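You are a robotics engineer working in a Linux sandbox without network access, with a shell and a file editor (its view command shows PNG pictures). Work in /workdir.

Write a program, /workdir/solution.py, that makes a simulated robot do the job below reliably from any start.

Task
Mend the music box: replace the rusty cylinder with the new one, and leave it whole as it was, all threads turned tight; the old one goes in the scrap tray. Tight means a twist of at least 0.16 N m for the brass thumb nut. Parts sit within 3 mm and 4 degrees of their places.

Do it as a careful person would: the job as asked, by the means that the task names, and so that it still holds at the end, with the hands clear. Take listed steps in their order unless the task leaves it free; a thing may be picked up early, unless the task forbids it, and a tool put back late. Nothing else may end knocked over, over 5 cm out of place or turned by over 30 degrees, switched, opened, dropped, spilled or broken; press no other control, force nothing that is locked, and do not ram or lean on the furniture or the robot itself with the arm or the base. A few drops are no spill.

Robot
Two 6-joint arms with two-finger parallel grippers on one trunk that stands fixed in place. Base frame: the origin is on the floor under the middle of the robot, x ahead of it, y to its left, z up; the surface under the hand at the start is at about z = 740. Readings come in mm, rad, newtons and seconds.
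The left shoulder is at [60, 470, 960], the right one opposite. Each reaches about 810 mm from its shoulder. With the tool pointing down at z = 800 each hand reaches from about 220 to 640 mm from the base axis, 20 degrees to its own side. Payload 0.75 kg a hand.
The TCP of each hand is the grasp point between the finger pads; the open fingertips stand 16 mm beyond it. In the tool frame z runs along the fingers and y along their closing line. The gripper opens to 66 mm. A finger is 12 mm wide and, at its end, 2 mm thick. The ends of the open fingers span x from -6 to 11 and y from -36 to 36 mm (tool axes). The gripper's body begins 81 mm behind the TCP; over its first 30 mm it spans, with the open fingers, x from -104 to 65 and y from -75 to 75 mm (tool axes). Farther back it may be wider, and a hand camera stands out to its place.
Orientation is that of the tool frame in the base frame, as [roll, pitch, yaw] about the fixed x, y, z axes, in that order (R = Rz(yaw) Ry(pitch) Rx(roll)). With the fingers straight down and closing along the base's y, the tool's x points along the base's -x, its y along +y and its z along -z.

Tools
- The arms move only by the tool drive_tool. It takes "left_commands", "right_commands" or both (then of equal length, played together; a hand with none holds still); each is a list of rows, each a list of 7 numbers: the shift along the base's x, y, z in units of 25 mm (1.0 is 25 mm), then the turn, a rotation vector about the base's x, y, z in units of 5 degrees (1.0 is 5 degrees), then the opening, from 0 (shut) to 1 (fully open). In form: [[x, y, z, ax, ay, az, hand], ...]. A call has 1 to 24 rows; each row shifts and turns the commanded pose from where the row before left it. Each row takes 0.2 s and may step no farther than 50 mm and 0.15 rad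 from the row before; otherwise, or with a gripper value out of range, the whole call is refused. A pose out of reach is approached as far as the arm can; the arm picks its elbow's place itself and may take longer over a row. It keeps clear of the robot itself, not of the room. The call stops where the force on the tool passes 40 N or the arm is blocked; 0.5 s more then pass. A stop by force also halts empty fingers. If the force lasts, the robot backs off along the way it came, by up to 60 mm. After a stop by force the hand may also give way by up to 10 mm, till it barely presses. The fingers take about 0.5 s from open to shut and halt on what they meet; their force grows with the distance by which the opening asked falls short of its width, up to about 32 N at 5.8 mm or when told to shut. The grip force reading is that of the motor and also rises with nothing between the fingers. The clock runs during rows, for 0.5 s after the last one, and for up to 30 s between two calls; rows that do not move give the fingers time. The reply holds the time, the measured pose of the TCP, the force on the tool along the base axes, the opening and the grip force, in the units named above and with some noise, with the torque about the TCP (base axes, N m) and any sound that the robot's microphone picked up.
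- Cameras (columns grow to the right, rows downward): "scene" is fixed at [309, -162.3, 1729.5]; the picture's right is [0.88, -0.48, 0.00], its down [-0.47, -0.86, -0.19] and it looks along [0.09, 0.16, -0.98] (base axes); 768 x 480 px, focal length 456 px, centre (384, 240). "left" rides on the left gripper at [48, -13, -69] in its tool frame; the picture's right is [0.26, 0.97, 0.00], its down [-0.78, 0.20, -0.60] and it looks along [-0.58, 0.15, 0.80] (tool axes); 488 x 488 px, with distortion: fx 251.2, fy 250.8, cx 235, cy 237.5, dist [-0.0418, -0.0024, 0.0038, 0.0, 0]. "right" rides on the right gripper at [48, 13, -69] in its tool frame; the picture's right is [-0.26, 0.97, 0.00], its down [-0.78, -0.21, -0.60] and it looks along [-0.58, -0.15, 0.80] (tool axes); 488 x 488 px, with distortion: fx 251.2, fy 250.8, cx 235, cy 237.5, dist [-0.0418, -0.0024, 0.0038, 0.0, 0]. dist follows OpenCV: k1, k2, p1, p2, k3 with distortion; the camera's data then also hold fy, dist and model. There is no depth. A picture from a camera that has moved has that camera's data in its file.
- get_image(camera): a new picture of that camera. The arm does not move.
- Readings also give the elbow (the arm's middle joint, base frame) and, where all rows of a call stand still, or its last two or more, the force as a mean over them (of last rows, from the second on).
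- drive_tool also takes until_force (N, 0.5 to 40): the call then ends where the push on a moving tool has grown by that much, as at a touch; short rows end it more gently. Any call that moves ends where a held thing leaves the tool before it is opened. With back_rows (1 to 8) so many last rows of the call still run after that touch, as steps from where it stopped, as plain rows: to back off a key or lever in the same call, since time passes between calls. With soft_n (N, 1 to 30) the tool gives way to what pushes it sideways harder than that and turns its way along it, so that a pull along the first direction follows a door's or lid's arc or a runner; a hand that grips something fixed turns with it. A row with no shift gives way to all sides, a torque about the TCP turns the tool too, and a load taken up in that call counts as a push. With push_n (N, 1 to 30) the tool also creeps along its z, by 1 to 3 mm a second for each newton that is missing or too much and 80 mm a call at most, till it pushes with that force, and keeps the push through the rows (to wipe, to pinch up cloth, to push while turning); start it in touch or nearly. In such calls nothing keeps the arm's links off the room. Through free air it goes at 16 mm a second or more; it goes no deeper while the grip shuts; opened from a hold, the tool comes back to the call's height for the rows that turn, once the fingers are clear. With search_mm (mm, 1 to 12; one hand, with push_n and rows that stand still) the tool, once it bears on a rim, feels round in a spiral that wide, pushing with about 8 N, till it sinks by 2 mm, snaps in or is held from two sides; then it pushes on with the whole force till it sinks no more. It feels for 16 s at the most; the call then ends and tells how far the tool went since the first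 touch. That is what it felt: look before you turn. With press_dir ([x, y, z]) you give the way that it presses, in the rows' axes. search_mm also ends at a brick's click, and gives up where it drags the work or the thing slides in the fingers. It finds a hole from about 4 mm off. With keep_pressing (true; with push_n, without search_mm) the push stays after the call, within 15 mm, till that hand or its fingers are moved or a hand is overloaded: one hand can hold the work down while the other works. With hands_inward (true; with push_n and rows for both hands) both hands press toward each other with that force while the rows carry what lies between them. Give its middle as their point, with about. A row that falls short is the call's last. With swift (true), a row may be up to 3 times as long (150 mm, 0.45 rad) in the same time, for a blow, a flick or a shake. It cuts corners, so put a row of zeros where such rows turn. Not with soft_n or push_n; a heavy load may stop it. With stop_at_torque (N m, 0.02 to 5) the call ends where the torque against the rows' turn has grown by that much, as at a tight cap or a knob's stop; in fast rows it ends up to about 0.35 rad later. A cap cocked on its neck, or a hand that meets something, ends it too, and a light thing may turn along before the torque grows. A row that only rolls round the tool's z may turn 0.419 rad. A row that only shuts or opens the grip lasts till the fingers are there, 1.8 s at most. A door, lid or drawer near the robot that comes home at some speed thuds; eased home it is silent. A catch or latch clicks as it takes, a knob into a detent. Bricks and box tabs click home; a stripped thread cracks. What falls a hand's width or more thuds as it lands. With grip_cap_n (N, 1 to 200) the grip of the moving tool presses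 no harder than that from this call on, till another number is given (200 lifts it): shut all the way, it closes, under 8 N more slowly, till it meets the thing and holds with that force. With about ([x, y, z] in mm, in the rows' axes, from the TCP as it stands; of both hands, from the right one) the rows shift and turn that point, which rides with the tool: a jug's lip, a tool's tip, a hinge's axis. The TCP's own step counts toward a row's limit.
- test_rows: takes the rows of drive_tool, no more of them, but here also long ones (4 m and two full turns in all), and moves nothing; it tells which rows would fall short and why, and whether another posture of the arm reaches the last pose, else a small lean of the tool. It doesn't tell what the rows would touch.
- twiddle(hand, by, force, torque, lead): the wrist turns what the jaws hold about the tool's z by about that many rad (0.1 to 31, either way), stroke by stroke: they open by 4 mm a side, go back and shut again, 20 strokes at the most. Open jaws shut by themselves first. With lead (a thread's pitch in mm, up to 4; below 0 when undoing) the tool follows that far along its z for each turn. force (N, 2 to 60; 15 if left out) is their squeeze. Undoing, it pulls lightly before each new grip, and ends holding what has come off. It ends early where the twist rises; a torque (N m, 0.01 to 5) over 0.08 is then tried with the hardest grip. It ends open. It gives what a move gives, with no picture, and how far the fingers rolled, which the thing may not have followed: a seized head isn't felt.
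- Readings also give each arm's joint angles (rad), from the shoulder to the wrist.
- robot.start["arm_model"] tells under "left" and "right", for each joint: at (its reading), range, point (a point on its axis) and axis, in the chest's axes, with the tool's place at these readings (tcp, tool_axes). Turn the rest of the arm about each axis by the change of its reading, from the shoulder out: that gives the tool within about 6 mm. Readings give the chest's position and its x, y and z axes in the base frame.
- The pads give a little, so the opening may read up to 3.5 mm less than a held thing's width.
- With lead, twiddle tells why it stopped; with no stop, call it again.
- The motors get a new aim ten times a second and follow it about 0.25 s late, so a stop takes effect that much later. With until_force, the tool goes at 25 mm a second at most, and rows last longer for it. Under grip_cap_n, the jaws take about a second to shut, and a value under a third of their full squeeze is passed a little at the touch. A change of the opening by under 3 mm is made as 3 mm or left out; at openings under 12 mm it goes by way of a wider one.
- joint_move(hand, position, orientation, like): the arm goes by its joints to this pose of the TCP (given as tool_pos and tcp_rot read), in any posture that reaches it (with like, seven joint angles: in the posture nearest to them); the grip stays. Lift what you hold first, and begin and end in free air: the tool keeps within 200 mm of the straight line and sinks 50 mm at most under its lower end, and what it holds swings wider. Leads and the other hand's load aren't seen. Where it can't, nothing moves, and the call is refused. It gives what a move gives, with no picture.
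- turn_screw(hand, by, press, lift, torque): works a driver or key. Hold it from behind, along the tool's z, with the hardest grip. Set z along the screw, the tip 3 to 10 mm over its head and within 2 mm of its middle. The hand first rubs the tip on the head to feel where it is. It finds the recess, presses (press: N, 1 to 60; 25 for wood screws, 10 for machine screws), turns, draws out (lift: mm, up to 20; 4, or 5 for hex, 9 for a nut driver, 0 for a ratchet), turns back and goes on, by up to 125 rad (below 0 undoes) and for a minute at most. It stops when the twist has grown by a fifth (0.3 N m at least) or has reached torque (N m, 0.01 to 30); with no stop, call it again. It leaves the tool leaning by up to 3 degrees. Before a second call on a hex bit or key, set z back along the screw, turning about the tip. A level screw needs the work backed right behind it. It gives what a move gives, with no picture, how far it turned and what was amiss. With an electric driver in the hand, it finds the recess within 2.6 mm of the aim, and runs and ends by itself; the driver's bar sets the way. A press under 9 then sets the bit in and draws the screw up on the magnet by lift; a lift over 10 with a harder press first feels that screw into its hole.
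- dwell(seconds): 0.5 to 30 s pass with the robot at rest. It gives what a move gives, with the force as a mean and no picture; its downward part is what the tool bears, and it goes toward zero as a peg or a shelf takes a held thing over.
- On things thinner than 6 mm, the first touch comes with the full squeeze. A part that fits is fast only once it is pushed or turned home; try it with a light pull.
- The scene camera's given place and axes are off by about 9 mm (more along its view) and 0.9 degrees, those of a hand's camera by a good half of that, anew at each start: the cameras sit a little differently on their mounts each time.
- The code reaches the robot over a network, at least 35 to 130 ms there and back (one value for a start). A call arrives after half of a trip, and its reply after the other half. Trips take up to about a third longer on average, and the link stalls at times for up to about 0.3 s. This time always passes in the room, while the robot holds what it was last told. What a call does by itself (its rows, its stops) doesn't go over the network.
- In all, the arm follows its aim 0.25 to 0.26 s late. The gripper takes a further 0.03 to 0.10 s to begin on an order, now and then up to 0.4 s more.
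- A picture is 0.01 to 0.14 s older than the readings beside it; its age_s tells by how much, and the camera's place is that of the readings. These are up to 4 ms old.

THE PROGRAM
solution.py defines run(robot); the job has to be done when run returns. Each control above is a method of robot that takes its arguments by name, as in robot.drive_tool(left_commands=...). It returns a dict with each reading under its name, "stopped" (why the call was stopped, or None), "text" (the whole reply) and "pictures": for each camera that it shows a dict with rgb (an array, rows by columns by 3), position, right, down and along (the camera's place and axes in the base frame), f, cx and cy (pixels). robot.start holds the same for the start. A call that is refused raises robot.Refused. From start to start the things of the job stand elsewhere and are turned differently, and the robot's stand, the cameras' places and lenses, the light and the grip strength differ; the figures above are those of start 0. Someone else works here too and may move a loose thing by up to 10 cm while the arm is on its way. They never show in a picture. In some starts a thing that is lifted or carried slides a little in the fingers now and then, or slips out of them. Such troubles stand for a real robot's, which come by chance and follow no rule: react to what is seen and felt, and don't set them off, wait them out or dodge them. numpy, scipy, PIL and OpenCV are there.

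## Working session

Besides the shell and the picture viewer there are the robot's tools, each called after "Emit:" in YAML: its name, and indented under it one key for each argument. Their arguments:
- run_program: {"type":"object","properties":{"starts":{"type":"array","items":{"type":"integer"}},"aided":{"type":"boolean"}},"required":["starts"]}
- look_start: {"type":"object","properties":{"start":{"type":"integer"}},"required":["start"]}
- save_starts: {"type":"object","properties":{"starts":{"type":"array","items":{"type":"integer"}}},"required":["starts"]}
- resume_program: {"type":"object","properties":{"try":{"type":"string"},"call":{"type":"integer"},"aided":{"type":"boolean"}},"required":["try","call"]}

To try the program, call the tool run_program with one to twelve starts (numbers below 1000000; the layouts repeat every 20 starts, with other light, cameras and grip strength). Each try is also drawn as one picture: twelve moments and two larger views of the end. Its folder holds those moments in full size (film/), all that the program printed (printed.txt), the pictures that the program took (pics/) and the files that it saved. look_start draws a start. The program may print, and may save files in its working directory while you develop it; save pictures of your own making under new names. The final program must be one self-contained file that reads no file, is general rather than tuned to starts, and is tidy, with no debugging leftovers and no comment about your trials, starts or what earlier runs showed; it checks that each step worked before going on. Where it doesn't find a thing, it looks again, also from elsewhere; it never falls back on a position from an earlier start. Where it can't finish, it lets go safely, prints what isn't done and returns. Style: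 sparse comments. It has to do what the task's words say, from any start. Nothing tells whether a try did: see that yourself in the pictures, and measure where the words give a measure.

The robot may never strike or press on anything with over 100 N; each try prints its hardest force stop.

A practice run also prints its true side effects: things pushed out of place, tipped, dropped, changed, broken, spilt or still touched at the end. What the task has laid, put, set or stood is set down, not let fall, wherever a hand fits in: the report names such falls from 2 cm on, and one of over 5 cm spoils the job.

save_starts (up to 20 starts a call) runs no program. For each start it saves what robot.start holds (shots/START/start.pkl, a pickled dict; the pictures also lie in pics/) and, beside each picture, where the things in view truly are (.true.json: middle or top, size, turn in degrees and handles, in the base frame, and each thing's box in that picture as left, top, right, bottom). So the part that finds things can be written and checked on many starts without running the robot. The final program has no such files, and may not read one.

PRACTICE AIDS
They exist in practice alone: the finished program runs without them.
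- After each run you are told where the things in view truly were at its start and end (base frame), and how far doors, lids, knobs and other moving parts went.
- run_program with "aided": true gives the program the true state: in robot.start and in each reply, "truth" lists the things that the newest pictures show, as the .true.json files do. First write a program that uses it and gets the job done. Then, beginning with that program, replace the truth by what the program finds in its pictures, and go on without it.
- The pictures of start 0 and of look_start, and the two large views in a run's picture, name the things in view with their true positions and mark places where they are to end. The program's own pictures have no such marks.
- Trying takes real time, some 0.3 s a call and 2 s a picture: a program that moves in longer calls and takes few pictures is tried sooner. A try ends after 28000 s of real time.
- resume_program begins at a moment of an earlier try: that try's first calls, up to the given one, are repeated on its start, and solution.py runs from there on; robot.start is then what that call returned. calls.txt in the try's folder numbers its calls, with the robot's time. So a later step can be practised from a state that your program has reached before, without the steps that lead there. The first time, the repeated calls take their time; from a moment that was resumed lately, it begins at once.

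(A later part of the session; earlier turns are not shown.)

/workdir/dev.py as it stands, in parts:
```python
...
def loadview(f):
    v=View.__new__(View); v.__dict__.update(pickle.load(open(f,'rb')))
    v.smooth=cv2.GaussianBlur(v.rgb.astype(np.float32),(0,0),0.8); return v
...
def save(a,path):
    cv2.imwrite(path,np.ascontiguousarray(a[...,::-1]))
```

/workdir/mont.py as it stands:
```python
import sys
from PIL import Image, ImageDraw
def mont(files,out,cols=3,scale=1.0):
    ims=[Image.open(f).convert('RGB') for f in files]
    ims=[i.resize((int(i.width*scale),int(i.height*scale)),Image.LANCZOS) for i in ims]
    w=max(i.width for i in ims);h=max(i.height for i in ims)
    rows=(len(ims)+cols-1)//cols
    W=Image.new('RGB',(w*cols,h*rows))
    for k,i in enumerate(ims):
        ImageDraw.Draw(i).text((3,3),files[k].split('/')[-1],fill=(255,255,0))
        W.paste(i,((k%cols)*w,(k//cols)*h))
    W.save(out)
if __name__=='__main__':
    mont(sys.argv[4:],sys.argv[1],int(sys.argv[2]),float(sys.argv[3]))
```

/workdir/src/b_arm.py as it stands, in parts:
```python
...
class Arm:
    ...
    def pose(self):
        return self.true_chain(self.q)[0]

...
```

```bash
cd /workdir; cat src/b_arm.py; cat dev.py; cat solution.py
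```

```text
CAMERA_MOUNT = {
    'left': Pose((47.5, -12.8, -70.0), nearest_rotation(
        [[0.255, -0.776, -0.577], [0.967, 0.205, 0.152], [0.0, -0.596, 0.803]])),
    'right': Pose((47.5, 12.8, -69.2), nearest_rotation(
        [[-0.256, -0.776, -0.576], [0.967, -0.205, -0.154], [0.001, -0.596, 0.803]])),
}
# Errors of an arm: joint zeros, foot, camera mount, sag, and a remainder that depends on the posture.
ERROR_SD = np.r_[0.015, 0.01, 0.01, 0.06, 0.03, 0.04, 8, 8, 4, 0.004, 0.006, 0.02,
                 5, 5, 5, 0.007, 0.007, 0.007, 0.005, 0.005, 0.5, 0.5, 0.4, 0.0015, 0.0015, 0.001]
FRICTION_BAND = np.array([3.2, 12.0, 9.0, 2.0, 3.5, 3.0]) * 1e-3
DROOP = np.array([0, -14.0, -8.0, 0, 0, 0]) * 1e-3
LEAST_STEP = np.array([1.0, 3.0, 3.0, 1.5, 1.5, 1.5]) * 1e-3
# Outlines of an open finger's end: the tip's edge, the pad's front edge, the back.
FINGER_FAR = [((0, 0, 15.25), (7.5, 0, 15.25)), ((-2.45, 0, 13), (-9.7, 0, -20)), ((8.4, 2.5, 13), (12.1, 10, -5))]
FINGER_NEAR = [((0, 0, 14.45), (7.5, 0, 14.1)), ((-1.6, 0, 13), (-4.15, 0, -20)), ((8.6, 2.5, 13), (12.35, 10, -5))]


class Arm:
    def __init__(self, cell, name):
        self.cell, self.name = cell, name
        start = cell.reading
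        model = start['arm_model'][name]
        chest = Pose(start['chest position'], nearest_rotation(np.array(start['chest axes']).T))
        self.zero = np.array(model['at'])[JOINTS]
        self.limits = np.array(model['range'])[JOINTS]
        self.points = chest(np.array(model['point'])[JOINTS])
        self.axes = unit(np.array(model['axis'])[JOINTS]) @ chest.R.T
        self.home = chest * Pose(model['tcp'], nearest_rotation(np.array(model['tool_axes']).T))
        self.errors, self.cov = np.zeros(26), np.diag(ERROR_SD ** 2)
        self.q = self.zero.copy()
        self.bias = np.zeros(6)
        self.read()
        self.q_seen, self.slack = self.q.copy(), np.zeros(6)
        self.grip = 1.0

    def get(self, what):
        return self.cell.reading[f'{self.name}_{what}']

    @property
    def opening(self):
        return float(self.get('opening'))

    def read(self):
        self.read_pose = Pose(self.get('tool_pos'), Rotation.from_euler('xyz', self.get('tcp_rot')).as_matrix())
        self.q = self.solve(self.read_pose.moved(self.bias), np.array(self.get('joint angles'))[JOINTS], self.chain)

    def chain(self, q):
        """Nominal tool pose in the base frame, and its Jacobian."""
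        link, axes, points = Pose(), [], []
        for axis, point, angle in zip(self.axes, self.points, q - self.zero):
            axes.append(link.R @ axis)
            points.append(link(point))
            R = rot(axis * angle)
            link = link * Pose(point - R @ point, R)
        tool, axes = link * self.home, np.array(axes)
        return tool, np.vstack([np.cross(axes, tool.p - np.array(points)).T, axes.T])

    def true_chain(self, q, errors=None):
        """True tool pose in the mat's frame, and its Jacobian."""
        x = self.errors if errors is None else errors
        lever = self.chain(q)[1][2] / 400
        tool, J = self.chain(q + x[:6] + np.r_[0, x[18:20] * lever[1:3], 0, 0, 0])
        foot = Pose(self.points[1])
        frame = self.cell.base * foot.moved(x[6:12]) * foot.inv()
        return (frame * tool).moved(x[20:]), np.vstack([frame.R @ J[:3], frame.R @ J[3:]])

    def mount(self, errors=None):
        return CAMERA_MOUNT[self.name].moved((self.errors if errors is None else errors)[12:18])

    @property
    def pose(self):
        return self.true_chain(self.q)[0]

    @property
    def foot(self):
        return self.cell.base(self.points[1] + self.errors[6:9])[:2]

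    def solve(self, pose, q, chain):
        q = q.copy()
        for _ in range(40):
            tool, J = chain(q)
            e = pose.minus(tool)
            if np.abs(e * [1, 1, 1, 200, 200, 200]).max() < 0.005:
                break
            W = np.array([1, 1, 1, 200, 200, 200])[:, None] * J
            step = np.linalg.solve(W.T @ W + 20 * np.eye(6), W.T @ (e * [1, 1, 1, 200, 200, 200]))
            q += step / max(1.0, np.abs(step).max() / 0.4)
            q[2] = max(q[2], 0.1)
        return q

    def joints_for(self, pose):
        """Joint readings that bring the true tool to this pose, or None if out of reach."""
        out = pose.p[:2] - self.foot
        side = -1 if self.name == 'left' else 1
        turn = side * wrap(np.arctan2(out[1], out[0]) - self.cell.base.yaw)
        seed = np.array([turn, 0.5, 1.5, 0.0, 1.1, turn])
        tool, J = self.true_chain(seed)
        seed[5] += wrap(pose.yaw - tool.yaw) * np.sign(J[5, 5])
        q = self.solve(pose, seed, self.true_chain)
        q[5] = wrap(q[5])
        miss = pose.minus(self.true_chain(q)[0])
        inside = np.all(q > self.limits[:, 0] + 0.06) and np.all(q < self.limits[:, 1] - 0.06)
        return q if inside and q[2] > 0.4 and np.linalg.norm(miss[:3]) < 0.5 else None

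    def call(self, method, **arguments):
        self.cell.reading = getattr(self.cell.robot, method)(**arguments)
        for arm in self.cell.arms:
            arm.read()
        return self.cell.reading

    def drive(self, rows, **options):
        rows = [[float(v) for v in row] + [float(self.grip)] for row in rows]
        return self.call('drive_tool', **{f'{self.name}_commands': rows}, **options)

    def rest(self, rows=2, **options):
        return self.drive(np.zeros((rows, 6)), **options)

    def follow(self, path, **options):
        """Plays commanded poses (base frame); tells why it stopped, if it did.

        A joint trails its command by its friction, so the command is known from the joint and its slack."""
        before, q_aim = self.q.copy(), self.q + DROOP + self.slack
        aim = self.chain(q_aim)[0]
        path = split_steps(aim, path)
        for i in range(0, len(path), 24):
            part, last = path[i:i + 24], self.q.copy()
            rows = [b.minus(a) / np.r_[[25.0] * 3, [np.radians(5)] * 3] for a, b in zip([aim] + part, part)]
            stopped = self.drive(rows, **options)['stopped']
            if stopped:
                self.slack = np.zeros(6)
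                return stopped
            aim = part[-1]
        lag = self.solve(aim, self.q, self.chain) - self.q - DROOP
        moved = self.q - (last if len(path) % 24 > 3 else before)
        self.slack = np.where(np.abs(moved) > 2 * LEAST_STEP, FRICTION_BAND * np.sign(moved),
                              np.clip(lag, -FRICTION_BAND, FRICTION_BAND))
        return None

    def steer(self, goal, step=25.0, turn=0.13, **options):
        """Goes straight to these joint readings, leading each joint by its friction."""
        change = goal - self.q
        lead = DROOP + FRICTION_BAND * np.sign(change) * (np.abs(change) > LEAST_STEP / 2)
        a, b = self.chain(self.q)[0], self.chain(goal)[0]
        sweep = np.linalg.norm(b.minus(a)[3:]) if abs(change[5]) < 2 else np.abs(change[[0, 4, 5]]).sum()
        n = int(np.ceil(max(np.linalg.norm(b.p - a.p) / step, sweep / turn, 1)))
        pace = np.r_[0.4, np.ones(n - 1), 0.5, 0.15] if n > 2 else np.ones(n)
        path = []
        for t in np.cumsum(pace) / pace.sum():
            between = self.q + t * change
            q = self.solve(Pose(a.p + t * (b.p - a.p), self.chain(between)[0].R), between, self.chain)
            path.append(self.chain(q + lead)[0])
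        return self.follow(path, **options)

    def move(self, pose, **options):
        goal = self.joints_for(pose)
        if goal is None:
            raise Failed(f'the {self.name} hand cannot reach {np.round(pose.p)}')
        return self.steer(goal, **options)

    def settle(self, pose, tolerance=(0.4, 0.4, 1.5, 0.008, 0.008, 0.004), tries=8):
        """Works the tool onto a pose, moving only the joints that can take the small steps."""
        scale = np.array(tolerance)
        for _ in range(tries):
            tool, J = self.true_chain(self.q)
            e, J = pose.minus(tool) / scale, J / scale[:, None]
            if np.abs(e).max() < 1:
                return True
            best = (np.inf, None)
            for chosen in itertools.product((False, True), repeat=6):
                chosen, step = np.array(chosen), np.zeros(6)
                if chosen.any():
                    step[chosen] = np.linalg.lstsq(J[:, chosen], e, rcond=None)[0]
                    step = np.sign(step) * np.maximum(np.abs(step), LEAST_STEP)
                    cost = np.sum((e - J @ step) ** 2) + np.sum((J * LEAST_STEP * chosen * 0.5) ** 2)
                    best = min(best, (cost, step), key=lambda item: item[0])
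            if self.steer(self.q + best[1]):
                return False
        return np.abs(pose.minus(self.pose) / scale).max() < 1

    def set_grip(self, width, **options):
        self.grip = float(np.clip(width / FULL_OPEN, 0, 1))
        self.rest(1, **options)

    def absorb(self, H, residual, noise):
        gain = self.cov @ H.T @ np.linalg.inv(H @ self.cov @ H.T + noise)
        self.errors += gain @ residual
        self.cov -= gain @ H @ self.cov
        self.cov = (self.cov + self.cov.T) / 2

    def camera(self, q, errors=None):
        return self.true_chain(q, errors)[0] * self.mount(errors)

    def camera_slopes(self, q):
        pose = self.camera(q)
        return np.array([self.camera(q, self.errors + 1e-3 * s).minus(pose) for s in np.diag(ERROR_SD)]).T / (
            1e-3 * ERROR_SD)

    def snap(self):
        view = View(self.cell.robot.get_image(camera=self.name)['pictures'][self.name])
        tool = view.given * CAMERA_MOUNT[self.name].inv()
        view.q = self.solve(tool, self.q, self.chain)
        self.bias += 0.3 * (tool.minus(self.read_pose) - self.bias)
        self.q = view.q.copy()
        return view

    def learn(self, view, measured, info):
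        noise = np.linalg.inv(info + 1e-9 * np.eye(6)) + np.diag([0.1, 0.1, 0.1, 4e-4, 4e-4, 4e-4]) ** 2
        errors, cov = self.errors.copy(), self.cov.copy()
        for _ in range(2):
            H = self.camera_slopes(view.q)
            residual = measured.minus(self.camera(view.q)) + H @ (self.errors - errors)
            self.errors, self.cov = errors.copy(), cov.copy()
            self.absorb(H, residual, noise)

    def look(self):
        """Takes a picture, finds the camera's true pose on the mat's grid, and learns from it."""
        view = self.snap()
        keep = np.exp(-np.linalg.norm(view.q - self.q_seen) / 0.6 - 0.03)
        fade = np.r_[np.ones(20), np.full(6, keep)]
        self.errors *= fade
        self.cov = self.cov * np.outer(fade, fade) + np.diag((1 - fade ** 2) * ERROR_SD ** 2)
        self.cov[[6, 7, 11], [6, 7, 11]] += np.array([0.05, 0.05, 1e-4]) ** 2
        self.q_seen = view.q
        guess, H = self.camera(view.q), self.camera_slopes(view.q)
        spread = H @ self.cov @ H.T + np.diag([1.5, 1.5, 1.5, 0.005, 0.005, 0.005]) ** 2
        rays, normals = grid_points(view)
        fit = (guess, None, 0, 0.0)
        if len(rays) > 100:
            fit = fit_grid(rays, normals, guess, guess, np.linalg.inv(spread), view.f[0])
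            if fit[3] < 0.8 and len(rays) > 500:
                coarse = search_grid(rays, normals, guess)
                other = fit_grid(rays, normals, coarse, guess, np.linalg.inv(spread) / 25, view.f[0])
                fit = max(fit, other, key=lambda item: item[2])
        measured, info, count, share = fit
        view.on_grid = count > 100 and share > 0.7
        view.stat = (count, share, measured.minus(guess))
        if view.on_grid:
            jump = measured.minus(guess)
            if jump @ np.linalg.solve(H @ self.cov @ H.T + np.linalg.inv(info + 1e-9 * np.eye(6)), jump) > 40:
                self.cov[20:, 20:] += np.diag(jump ** 2)
            self.learn(view, measured, info)
        view.tool = self.true_chain(view.q)[0]
        view.pose = view.tool * self.mount()
        view.opening = self.opening
        return view

    def calibrate_mount(self, view):
        """Finds where the camera sits on the hand from the outlines of the open fingers."""
        grey = np.log(view.smooth.mean(2) + 25)
        points, owners = [], []
        for side in (1, -1):
            lines = FINGER_NEAR if (side < 0) == (self.name == 'left') else FINGER_FAR
            for (a, b), n in zip(lines, (8, 24, 20)):
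                points.append((np.linspace(a, b, n) + [0, self.opening / 2, 0]) * [1, side, 1])
                owners.append([3, side * (self.opening / 2 + 2), 4])

        def outline(shift):
            view.pose = self.mount().moved(shift)
            uv = [view.project(p) for p in points]
            normals = [unit((a[-1] - a[0])[::-1] * [-1, 1]) for a in uv]
            normals = [n * np.sign(n @ (a.mean(0) - view.project(o))) for n, a, o in zip(normals, uv, owners)]
            return np.vstack(uv), np.vstack([np.tile(n, (len(a), 1)) for n, a in zip(normals, uv)])

        world_pose = view.pose
        uv, normals = outline(np.zeros(3))
        slopes = np.stack([outline(d)[0] - uv for d in np.eye(3)], -1)
        shifts = np.array(list(itertools.product(np.arange(-15, 15.1, 1.0), repeat=3)))
        moved = uv[::3] + np.einsum('nij,sj->sni', slopes[::3], shifts)
        contrast = view.sample(moved + 2 * normals[::3], grey) - view.sample(moved - 2 * normals[::3], grey)
        shift = shifts[np.clip(contrast, -0.3, 0.3).mean(1).argmax()]
        for reach in (5, 3, 2, 2):
            uv, normals = outline(shift)
            J = np.stack([((outline(shift + d)[0] - uv) * normals).sum(1) for d in np.eye(3)], -1)
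            steps = np.arange(-reach, reach + 0.01, 0.25)
            profile = view.sample(uv[:, None] + steps[:, None] * normals[:, None]).mean(2)
            slope = cv2.GaussianBlur(np.gradient(profile, axis=1), (9, 1), 2)
            e = steps[slope.argmax(1)]
            w = (slope.max(1) > 1) / (1 + (e / (0.3 * reach)) ** 2) ** 2
            shift = shift + np.linalg.solve(J.T @ (J * w[:, None]) + 0.01 * np.eye(3), J.T @ (w * e))
        view.pose = world_pose
        good = (np.abs(e) < 0.8) & (slope.max(1) > 1)
        self.mount_stat = (self.mount().p + shift, good.mean())
        if min(good[:52].mean(), good[52:].mean()) < 0.6:
            return False
        self.absorb(np.eye(26)[12:15], shift, np.diag([0.3, 0.25, 0.4]) ** 2)
        return True


def split_steps(start, path):
    out = []
    for pose in path:
        d = pose.minus(start)
        n = int(np.ceil(max(np.linalg.norm(d[:3]) / 48, np.linalg.norm(d[3:]) / 0.145, 1)))
        out += [start.moved(d * (i + 1) / n) for i in range(n)]
        start = pose
    return out


class Cell:
    """The robot with its two arms, located on the mat. The mat's grid is the world frame."""

    def __init__(self, robot):
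        self.robot, self.reading = robot, robot.start
        self.base = Pose((-400, -40, 0))
        self.arms = []
        self.left, self.right = Arm(self, 'left'), Arm(self, 'right')
        self.arms = [self.left, self.right]

    def locate(self):
        """Looks at the mat with each hand, finds its outline, and calibrates the hand cameras."""
        views = []
        for arm, side in ((self.left, 1), (self.right, -1)):
            for x, y, z in ((290, 270, 1040), (300, 200, 1060), (260, 330, 1060), (330, 300, 1000)):
                arm.move(self.base * hand_down((x, side * y + 40, z), 0, -0.2))
                arm.rest()
                view = arm.snap()
                rays, normals = grid_points(view)
                if len(rays) < 500:
                    continue
                guess = arm.camera(view.q)
                view.pose, info, count, share = fit_grid(
                    rays, normals, search_grid(rays, normals, guess), guess, np.eye(6) * 1e-3, view.f[0])
                shift, area = mat_offset([view])
                if share < 0.8 or area < 40000:
                    continue
                view.pose = view.pose.moved(np.r_[shift, 0])
                if arm is self.left:
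                    self.base = self.base.moved(np.r_[view.pose.p[:2] - guess.p[:2], 0])
                elif np.abs(view.pose.p - guess.p).max() > 60:
                    continue
                if arm.calibrate_mount(view):
                    arm.learn(view, view.pose, info)
                    arm.q_seen, view.opening = view.q, arm.opening
                    view.tool = arm.true_chain(view.q)[0]
                    views.append(view)
                    break
            else:
                raise Failed(f'the {arm.name} hand does not find the craft board')
        return views
# development loader: executes src/*.py in one namespace
import glob,os,pickle,numpy as np
np.set_printoptions(precision=2,suppress=True,linewidth=200)
for _f in sorted(glob.glob('/workdir/src/*.py')):
    exec(compile(open(_f).read(),_f,'exec'),globals())
VIEWS=[]
_look=Arm.look
def _dlook(self,tag=''):
    v=_look(self); v.tag=tag; v.hand=self.name; VIEWS.append(v)
    d={k:x for k,x in v.__dict__.items() if k!='smooth'}
    os.makedirs('views',exist_ok=True); pickle.dump(d,open('views/%03d.pkl'%(len(VIEWS)-1),'wb'))
    return v
Arm.look=_dlook
def loadview(f):
    v=View.__new__(View); v.__dict__.update(pickle.load(open(f,'rb')))
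    v.smooth=cv2.GaussianBlur(v.rgb.astype(np.float32),(0,0),0.8); return v
def deg(d): return np.r_[d[:3],np.degrees(d[3:])]
def truth_mat(truth):
    b=[x for x in truth if 'board' in x['name']][0]
    B=flat(*b['centre'][:2],0,np.radians(b['yaw']+90))*Pose((0,-10,0))
    out={}
    for x in truth:
        if 'centre' in x: out.setdefault(x['name'],B.inv()*flat(*x['centre'],np.radians(x['yaw'])))
    return B,out
def save(a,path):
    cv2.imwrite(path,np.ascontiguousarray(a[...,::-1]))
import sys; sys.path.insert(0,'/workdir')
from dev import *
def run(robot):
    B,T=truth_mat(robot.start['truth'])
    cell=Cell(robot); vs=cell.locate()
    print([a.mount_stat for a in cell.arms])
    a=cell.left
    K=T['glazed cover']; yaw=K.yaw; print(K.p,yaw)
    for hd in (0,np.pi/2,np.pi):
        a.move(hand_down((*K.p[:2],940),yaw+hd)); v=a.look('closed'); print(deg(v.stat[2]))
    for hd,off in ((0,-150),(np.pi/2,-130)):
        d=rot((yaw+hd)*UP)@[off,0,0]
        a.move(hand_down((*(K.p+d)[:2],920),yaw+hd))
        a.move(hand_down((*(K.p+d)[:2],860),yaw+hd,0.3)); v=a.look('closedside'); print(deg(v.stat[2]))
        a.move(hand_down((*(K.p+d)[:2],920),yaw+hd))
    P=hand_down((*K.p[:2],876),yaw+np.pi/2)
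    a.move(P.raised(40)); a.set_grip(45); a.look(); a.settle(P.raised(40)); a.move(P); a.settle(P); a.look('pre')
    a.set_grip(0); a.rest(3); print('grip',a.opening,a.get('finger_force'),a.get('mean force'),deg(a.pose.minus(P))); a.look('held')
    for dz in (5,10,20,40,90):
        s=a.move(P.raised(dz),step=10); a.rest(3); print(dz,s,a.opening,a.get('mean force'),deg(a.pose.minus(P))); a.look('lift')
    r=cell.right
    r.move(hand_down((K.p[0]-60,K.p[1]-230,900),1.3,0.5)); r.look('rlift')
    r.move(hand_down((K.p[0]-80,K.p[1]-200,820),1.2,0.7)); r.look('rlift')
    r.move(hand_down((-80,-250,950),0))
    Q=hand_down((0,360,876-39),np.pi/2)
    a.move(Q.raised(39+90)); a.move(Q.raised(20)); a.look('park')
    s=a.move(Q.raised(-6),step=3,until_force=4); a.rest(3); print(s,a.get('mean force'),deg(a.pose.minus(Q))); a.look('down')
    a.set_grip(66); a.move(Q.raised(80)); a.look('parked')
    C=T['steel bridge']
    for hd,off,z,lean in ((0,0,900,0),(np.pi/2,0,900,0),(np.pi,0,900,0),(-np.pi/2,0,900,0),(0,-82,875,0),(np.pi/2,-100,830,.3),(0,-160,830,.3),(np.pi/2,30,900,-.3)):
        d=rot((yaw+hd)*UP)@[off,0,0]
        try:
            a.move(hand_down((*(C.p+d)[:2],900),yaw+hd,lean))
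            a.move(hand_down((*(C.p+d)[:2],z),yaw+hd,lean)); v=a.look('open'); print(deg(v.stat[2]))
            a.move(hand_down((*(C.p+d)[:2],900),yaw+hd,lean))
        except Failed as e: print(e)
```

```bash
cd /workdir; cat runs/006_start5/printed.txt | tail -40; cat runs/006_start5/calls.txt | tail -60; python3 - <<'E'
from dev import *
fs=sorted(glob.glob('runs/006_start5/views/*.pkl'))
for f in fs:
    v=loadview(f); print(f[-7:],v.tag,v.hand,v.on_grid,v.stat[:2],v.pose.p)
    save(v.rgb,'v/r6_%s.png'%f[-7:-4])
E
```

```text
[(array([ 46.85, -15.45, -74.12]), np.float64(0.8461538461538461)), (array([ 45.09,  16.44, -75.48]), np.float64(0.9903846153846154))]
[ 42.44  50.54 832.  ] -1.5184364492350668
[-4.75 -4.36  1.83  0.2   0.18  0.11]
[ 0.64 -0.8  -0.02  0.2   0.29 -0.05]
[-0.75 -0.94 -0.15  0.22 -0.06 -0.01]
[-0.7   0.5   0.67  0.08 -0.03  0.19]
[-0.68  0.6  -0.18  0.09 -0.08 -0.04]
grip 19.4 33.0 [3.04, -2.96, 0.08] [-0.97 -0.2  -2.92 -0.05  0.28 -0.32]
5 None 19.4 [0.6, -0.49, -4.19] [ 2.27 -1.74  5.98  0.13  0.03  0.05]
10 None 19.4 [3.55, -3.91, -2.85] [-1.88  1.86  7.29  0.25  0.32  0.11]
20 None 19.4 [1.72, -1.23, -3.82] [ 1.6  -1.04 21.41 -0.3  -0.48 -0.37]
40 None 19.4 [0.93, -0.72, -4.26] [-0.14  0.83 38.93  0.05 -0.09  0.47]
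90 None 19.4 [0.61, -0.55, -3.88] [ 0.92 -0.72 89.54  0.01 -0.06  0.06]
stopped in row 11 (left hand): the force on the tool changed by as much as was asked; the commanded pose now lies on the row's line, as far along as the tool got [1.22, 0.01, -0.46] [ 0.81 -0.49 -3.96 -0.04  0.14  0.14]
[-0.87 -0.19 -0.12  0.05 -0.12  0.02]
[-0.34 -0.43 -0.34  0.11 -0.11 -0.01]
[-0.07 -0.06 -0.03  0.06 -0.    0.01]
[-0.34 -0.27  0.07  0.07 -0.06 -0.05]
[-0.06  0.08 -0.    0.03 -0.01  0.05]
[-0.36  0.16  0.19 -0.05 -0.08 -0.09]
[ 0.03  0.57 -0.44 -0.14  0.   -0.02]
[ 0.56  0.04  0.22  0.03  0.11 -0.04]
46 57.8 s drive_tool
47 59.0 s drive_tool
48 59.0 s get_image
49 60.1 s drive_tool
50 61.2 s drive_tool
51 61.3 s get_image
52 63.6 s drive_tool
53 64.8 s drive_tool
54 64.8 s get_image
55 68.3 s drive_tool
56 68.3 s get_image
57 70.2 s drive_tool
58 70.3 s get_image
59 75.8 s drive_tool
60 77.5 s drive_tool
61 81.1 s drive_tool
62 83.1 s drive_tool
63 83.2 s get_image
64 86.0 s drive_tool
65 87.2 s drive_tool
66 87.2 s get_image
67 88.3 s drive_tool
68 90.1 s drive_tool
69 90.1 s get_image
70 95.6 s drive_tool
71 97.0 s drive_tool
72 97.8 s drive_tool
73 97.8 s get_image
74 98.7 s drive_tool
75 102.3 s drive_tool
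76 103.1 s drive_tool
77 103.1 s get_image
78 104.0 s drive_tool
79 107.6 s drive_tool
80 108.3 s drive_tool
81 108.4 s get_image
82 109.3 s drive_tool
83 114.7 s drive_tool
84 118.2 s drive_tool
85 119.0 s drive_tool
86 119.1 s get_image
87 119.9 s drive_tool
88 123.5 s drive_tool
89 124.3 s drive_tool
90 124.4 s get_image
91 125.4 s drive_tool
92 130.8 s drive_tool
93 132.4 s drive_tool
94 132.5 s get_image
95 134.1 s drive_tool
96 139.5 s drive_tool
97 141.1 s drive_tool
98 142.7 s drive_tool
99 142.8 s get_image
100 144.4 s drive_tool
101 149.8 s drive_tool
102 150.8 s drive_tool
103 151.6 s drive_tool
104 151.7 s get_image
105 152.5 s drive_tool
000.pkl closed left True (np.int64(1585), np.float64(0.9717964438994482)) [  20.44   90.68 1014.19]
001.pkl closed left True (np.int64(2014), np.float64(0.9930966469428008)) [  -5.44   32.87 1011.5 ]
002.pkl closed left True (np.int64(2083), np.float64(0.9900190114068441)) [  62.57    3.07 1018.98]
003.pkl closedside left True (np.int64(3654), np.float64(0.9550444328280188)) [ 15.59 266.85 916.35]
004.pkl closedside left True (np.int64(4921), np.float64(0.9810606060606061)) [-154.77   25.59  915.02]
005.pkl  left True (np.int64(1414), np.float64(0.995774647887324)) [ -2.14  31.67 990.09]
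006.pkl pre left True (np.int64(805), np.float64(0.9913793103448276)) [ -3.42  31.92 948.68]
007.pkl held left True (np.int64(811), np.float64(0.9597633136094674)) [ -4.41  32.83 947.58]
008.pkl lift left True (np.int64(770), np.float64(0.9871794871794872)) [ -1.17  30.62 956.16]
009.pkl lift left True (np.int64(812), np.float64(0.9724550898203593)) [ -5.05  34.14 958.07]
010.pkl lift left True (np.int64(895), np.float64(0.9867695700110254)) [ -2.47  32.43 971.02]
011.pkl lift left True (np.int64(1027), np.float64(0.960710944808232)) [ -3.76  32.99 988.89]
012.pkl lift left True (np.int64(1649), np.float64(0.9780545670225386)) [  -2.93   32.08 1039.71]
013.pkl rlift right True (np.int64(2687), np.float64(0.9824497257769652)) [ -67.84 -251.66  938.49]
014.pkl rlift right True (np.int64(3312), np.float64(0.9550173010380623)) [ -62.57 -219.88  848.53]
015.pkl park left True (np.int64(1732), np.float64(0.9291845493562232)) [ 14.94 313.74 930.23]
016.pkl down left True (np.int64(1559), np.float64(0.9707347447073474)) [ 16.57 312.14 907.46]
017.pkl parked left True (np.int64(1662), np.float64(0.9958058717795086)) [ 12.94 312.35 993.11]
018.pkl open left True (np.int64(2613), np.float64(0.9819616685456595)) [ 36.47  96.83 974.47]
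019.pkl open left True (np.int64(2267), np.float64(0.9597798475867908)) [  7.87  33.3  974.94]
020.pkl open left True (np.int64(2968), np.float64(0.9743926460932371)) [ 73.03   5.01 973.55]
021.pkl open left True (np.int64(2933), np.float64(0.9651201052977953)) [102.27  69.61 973.85]
022.pkl open left True (np.int64(3321), np.float64(0.9598265895953757)) [ 32.3  179.31 948.62]
023.pkl open left True (np.int64(3660), np.float64(0.9566126502875065)) [-113.55   27.26  887.58]
024.pkl open left True (np.int64(4076), np.float64(0.9459271292643304)) [ 27.5  275.31 885.77]
025.pkl open left True (np.int64(2882), np.float64(0.9629134647510859)) [ 62.46  35.36 984.17]
```

```bash
cd /workdir; python3 mont.py v/m1.png 2 1.6 v/r6_018.png v/r6_019.png v/r6_020.png v/r6_021.png; python3 mont.py v/m2.png 2 1.6 v/r6_022.png v/r6_023.png v/r6_024.png v/r6_025.png;  python3 mont.py v/m3.png 3 1.1 v/r6_000.png v/r6_001.png v/r6_003.png v/r6_004.png v/r6_007.png v/r6_012.png v/r6_013.png v/r6_014.png v/r6_016.png
```

```text
(no output)
```

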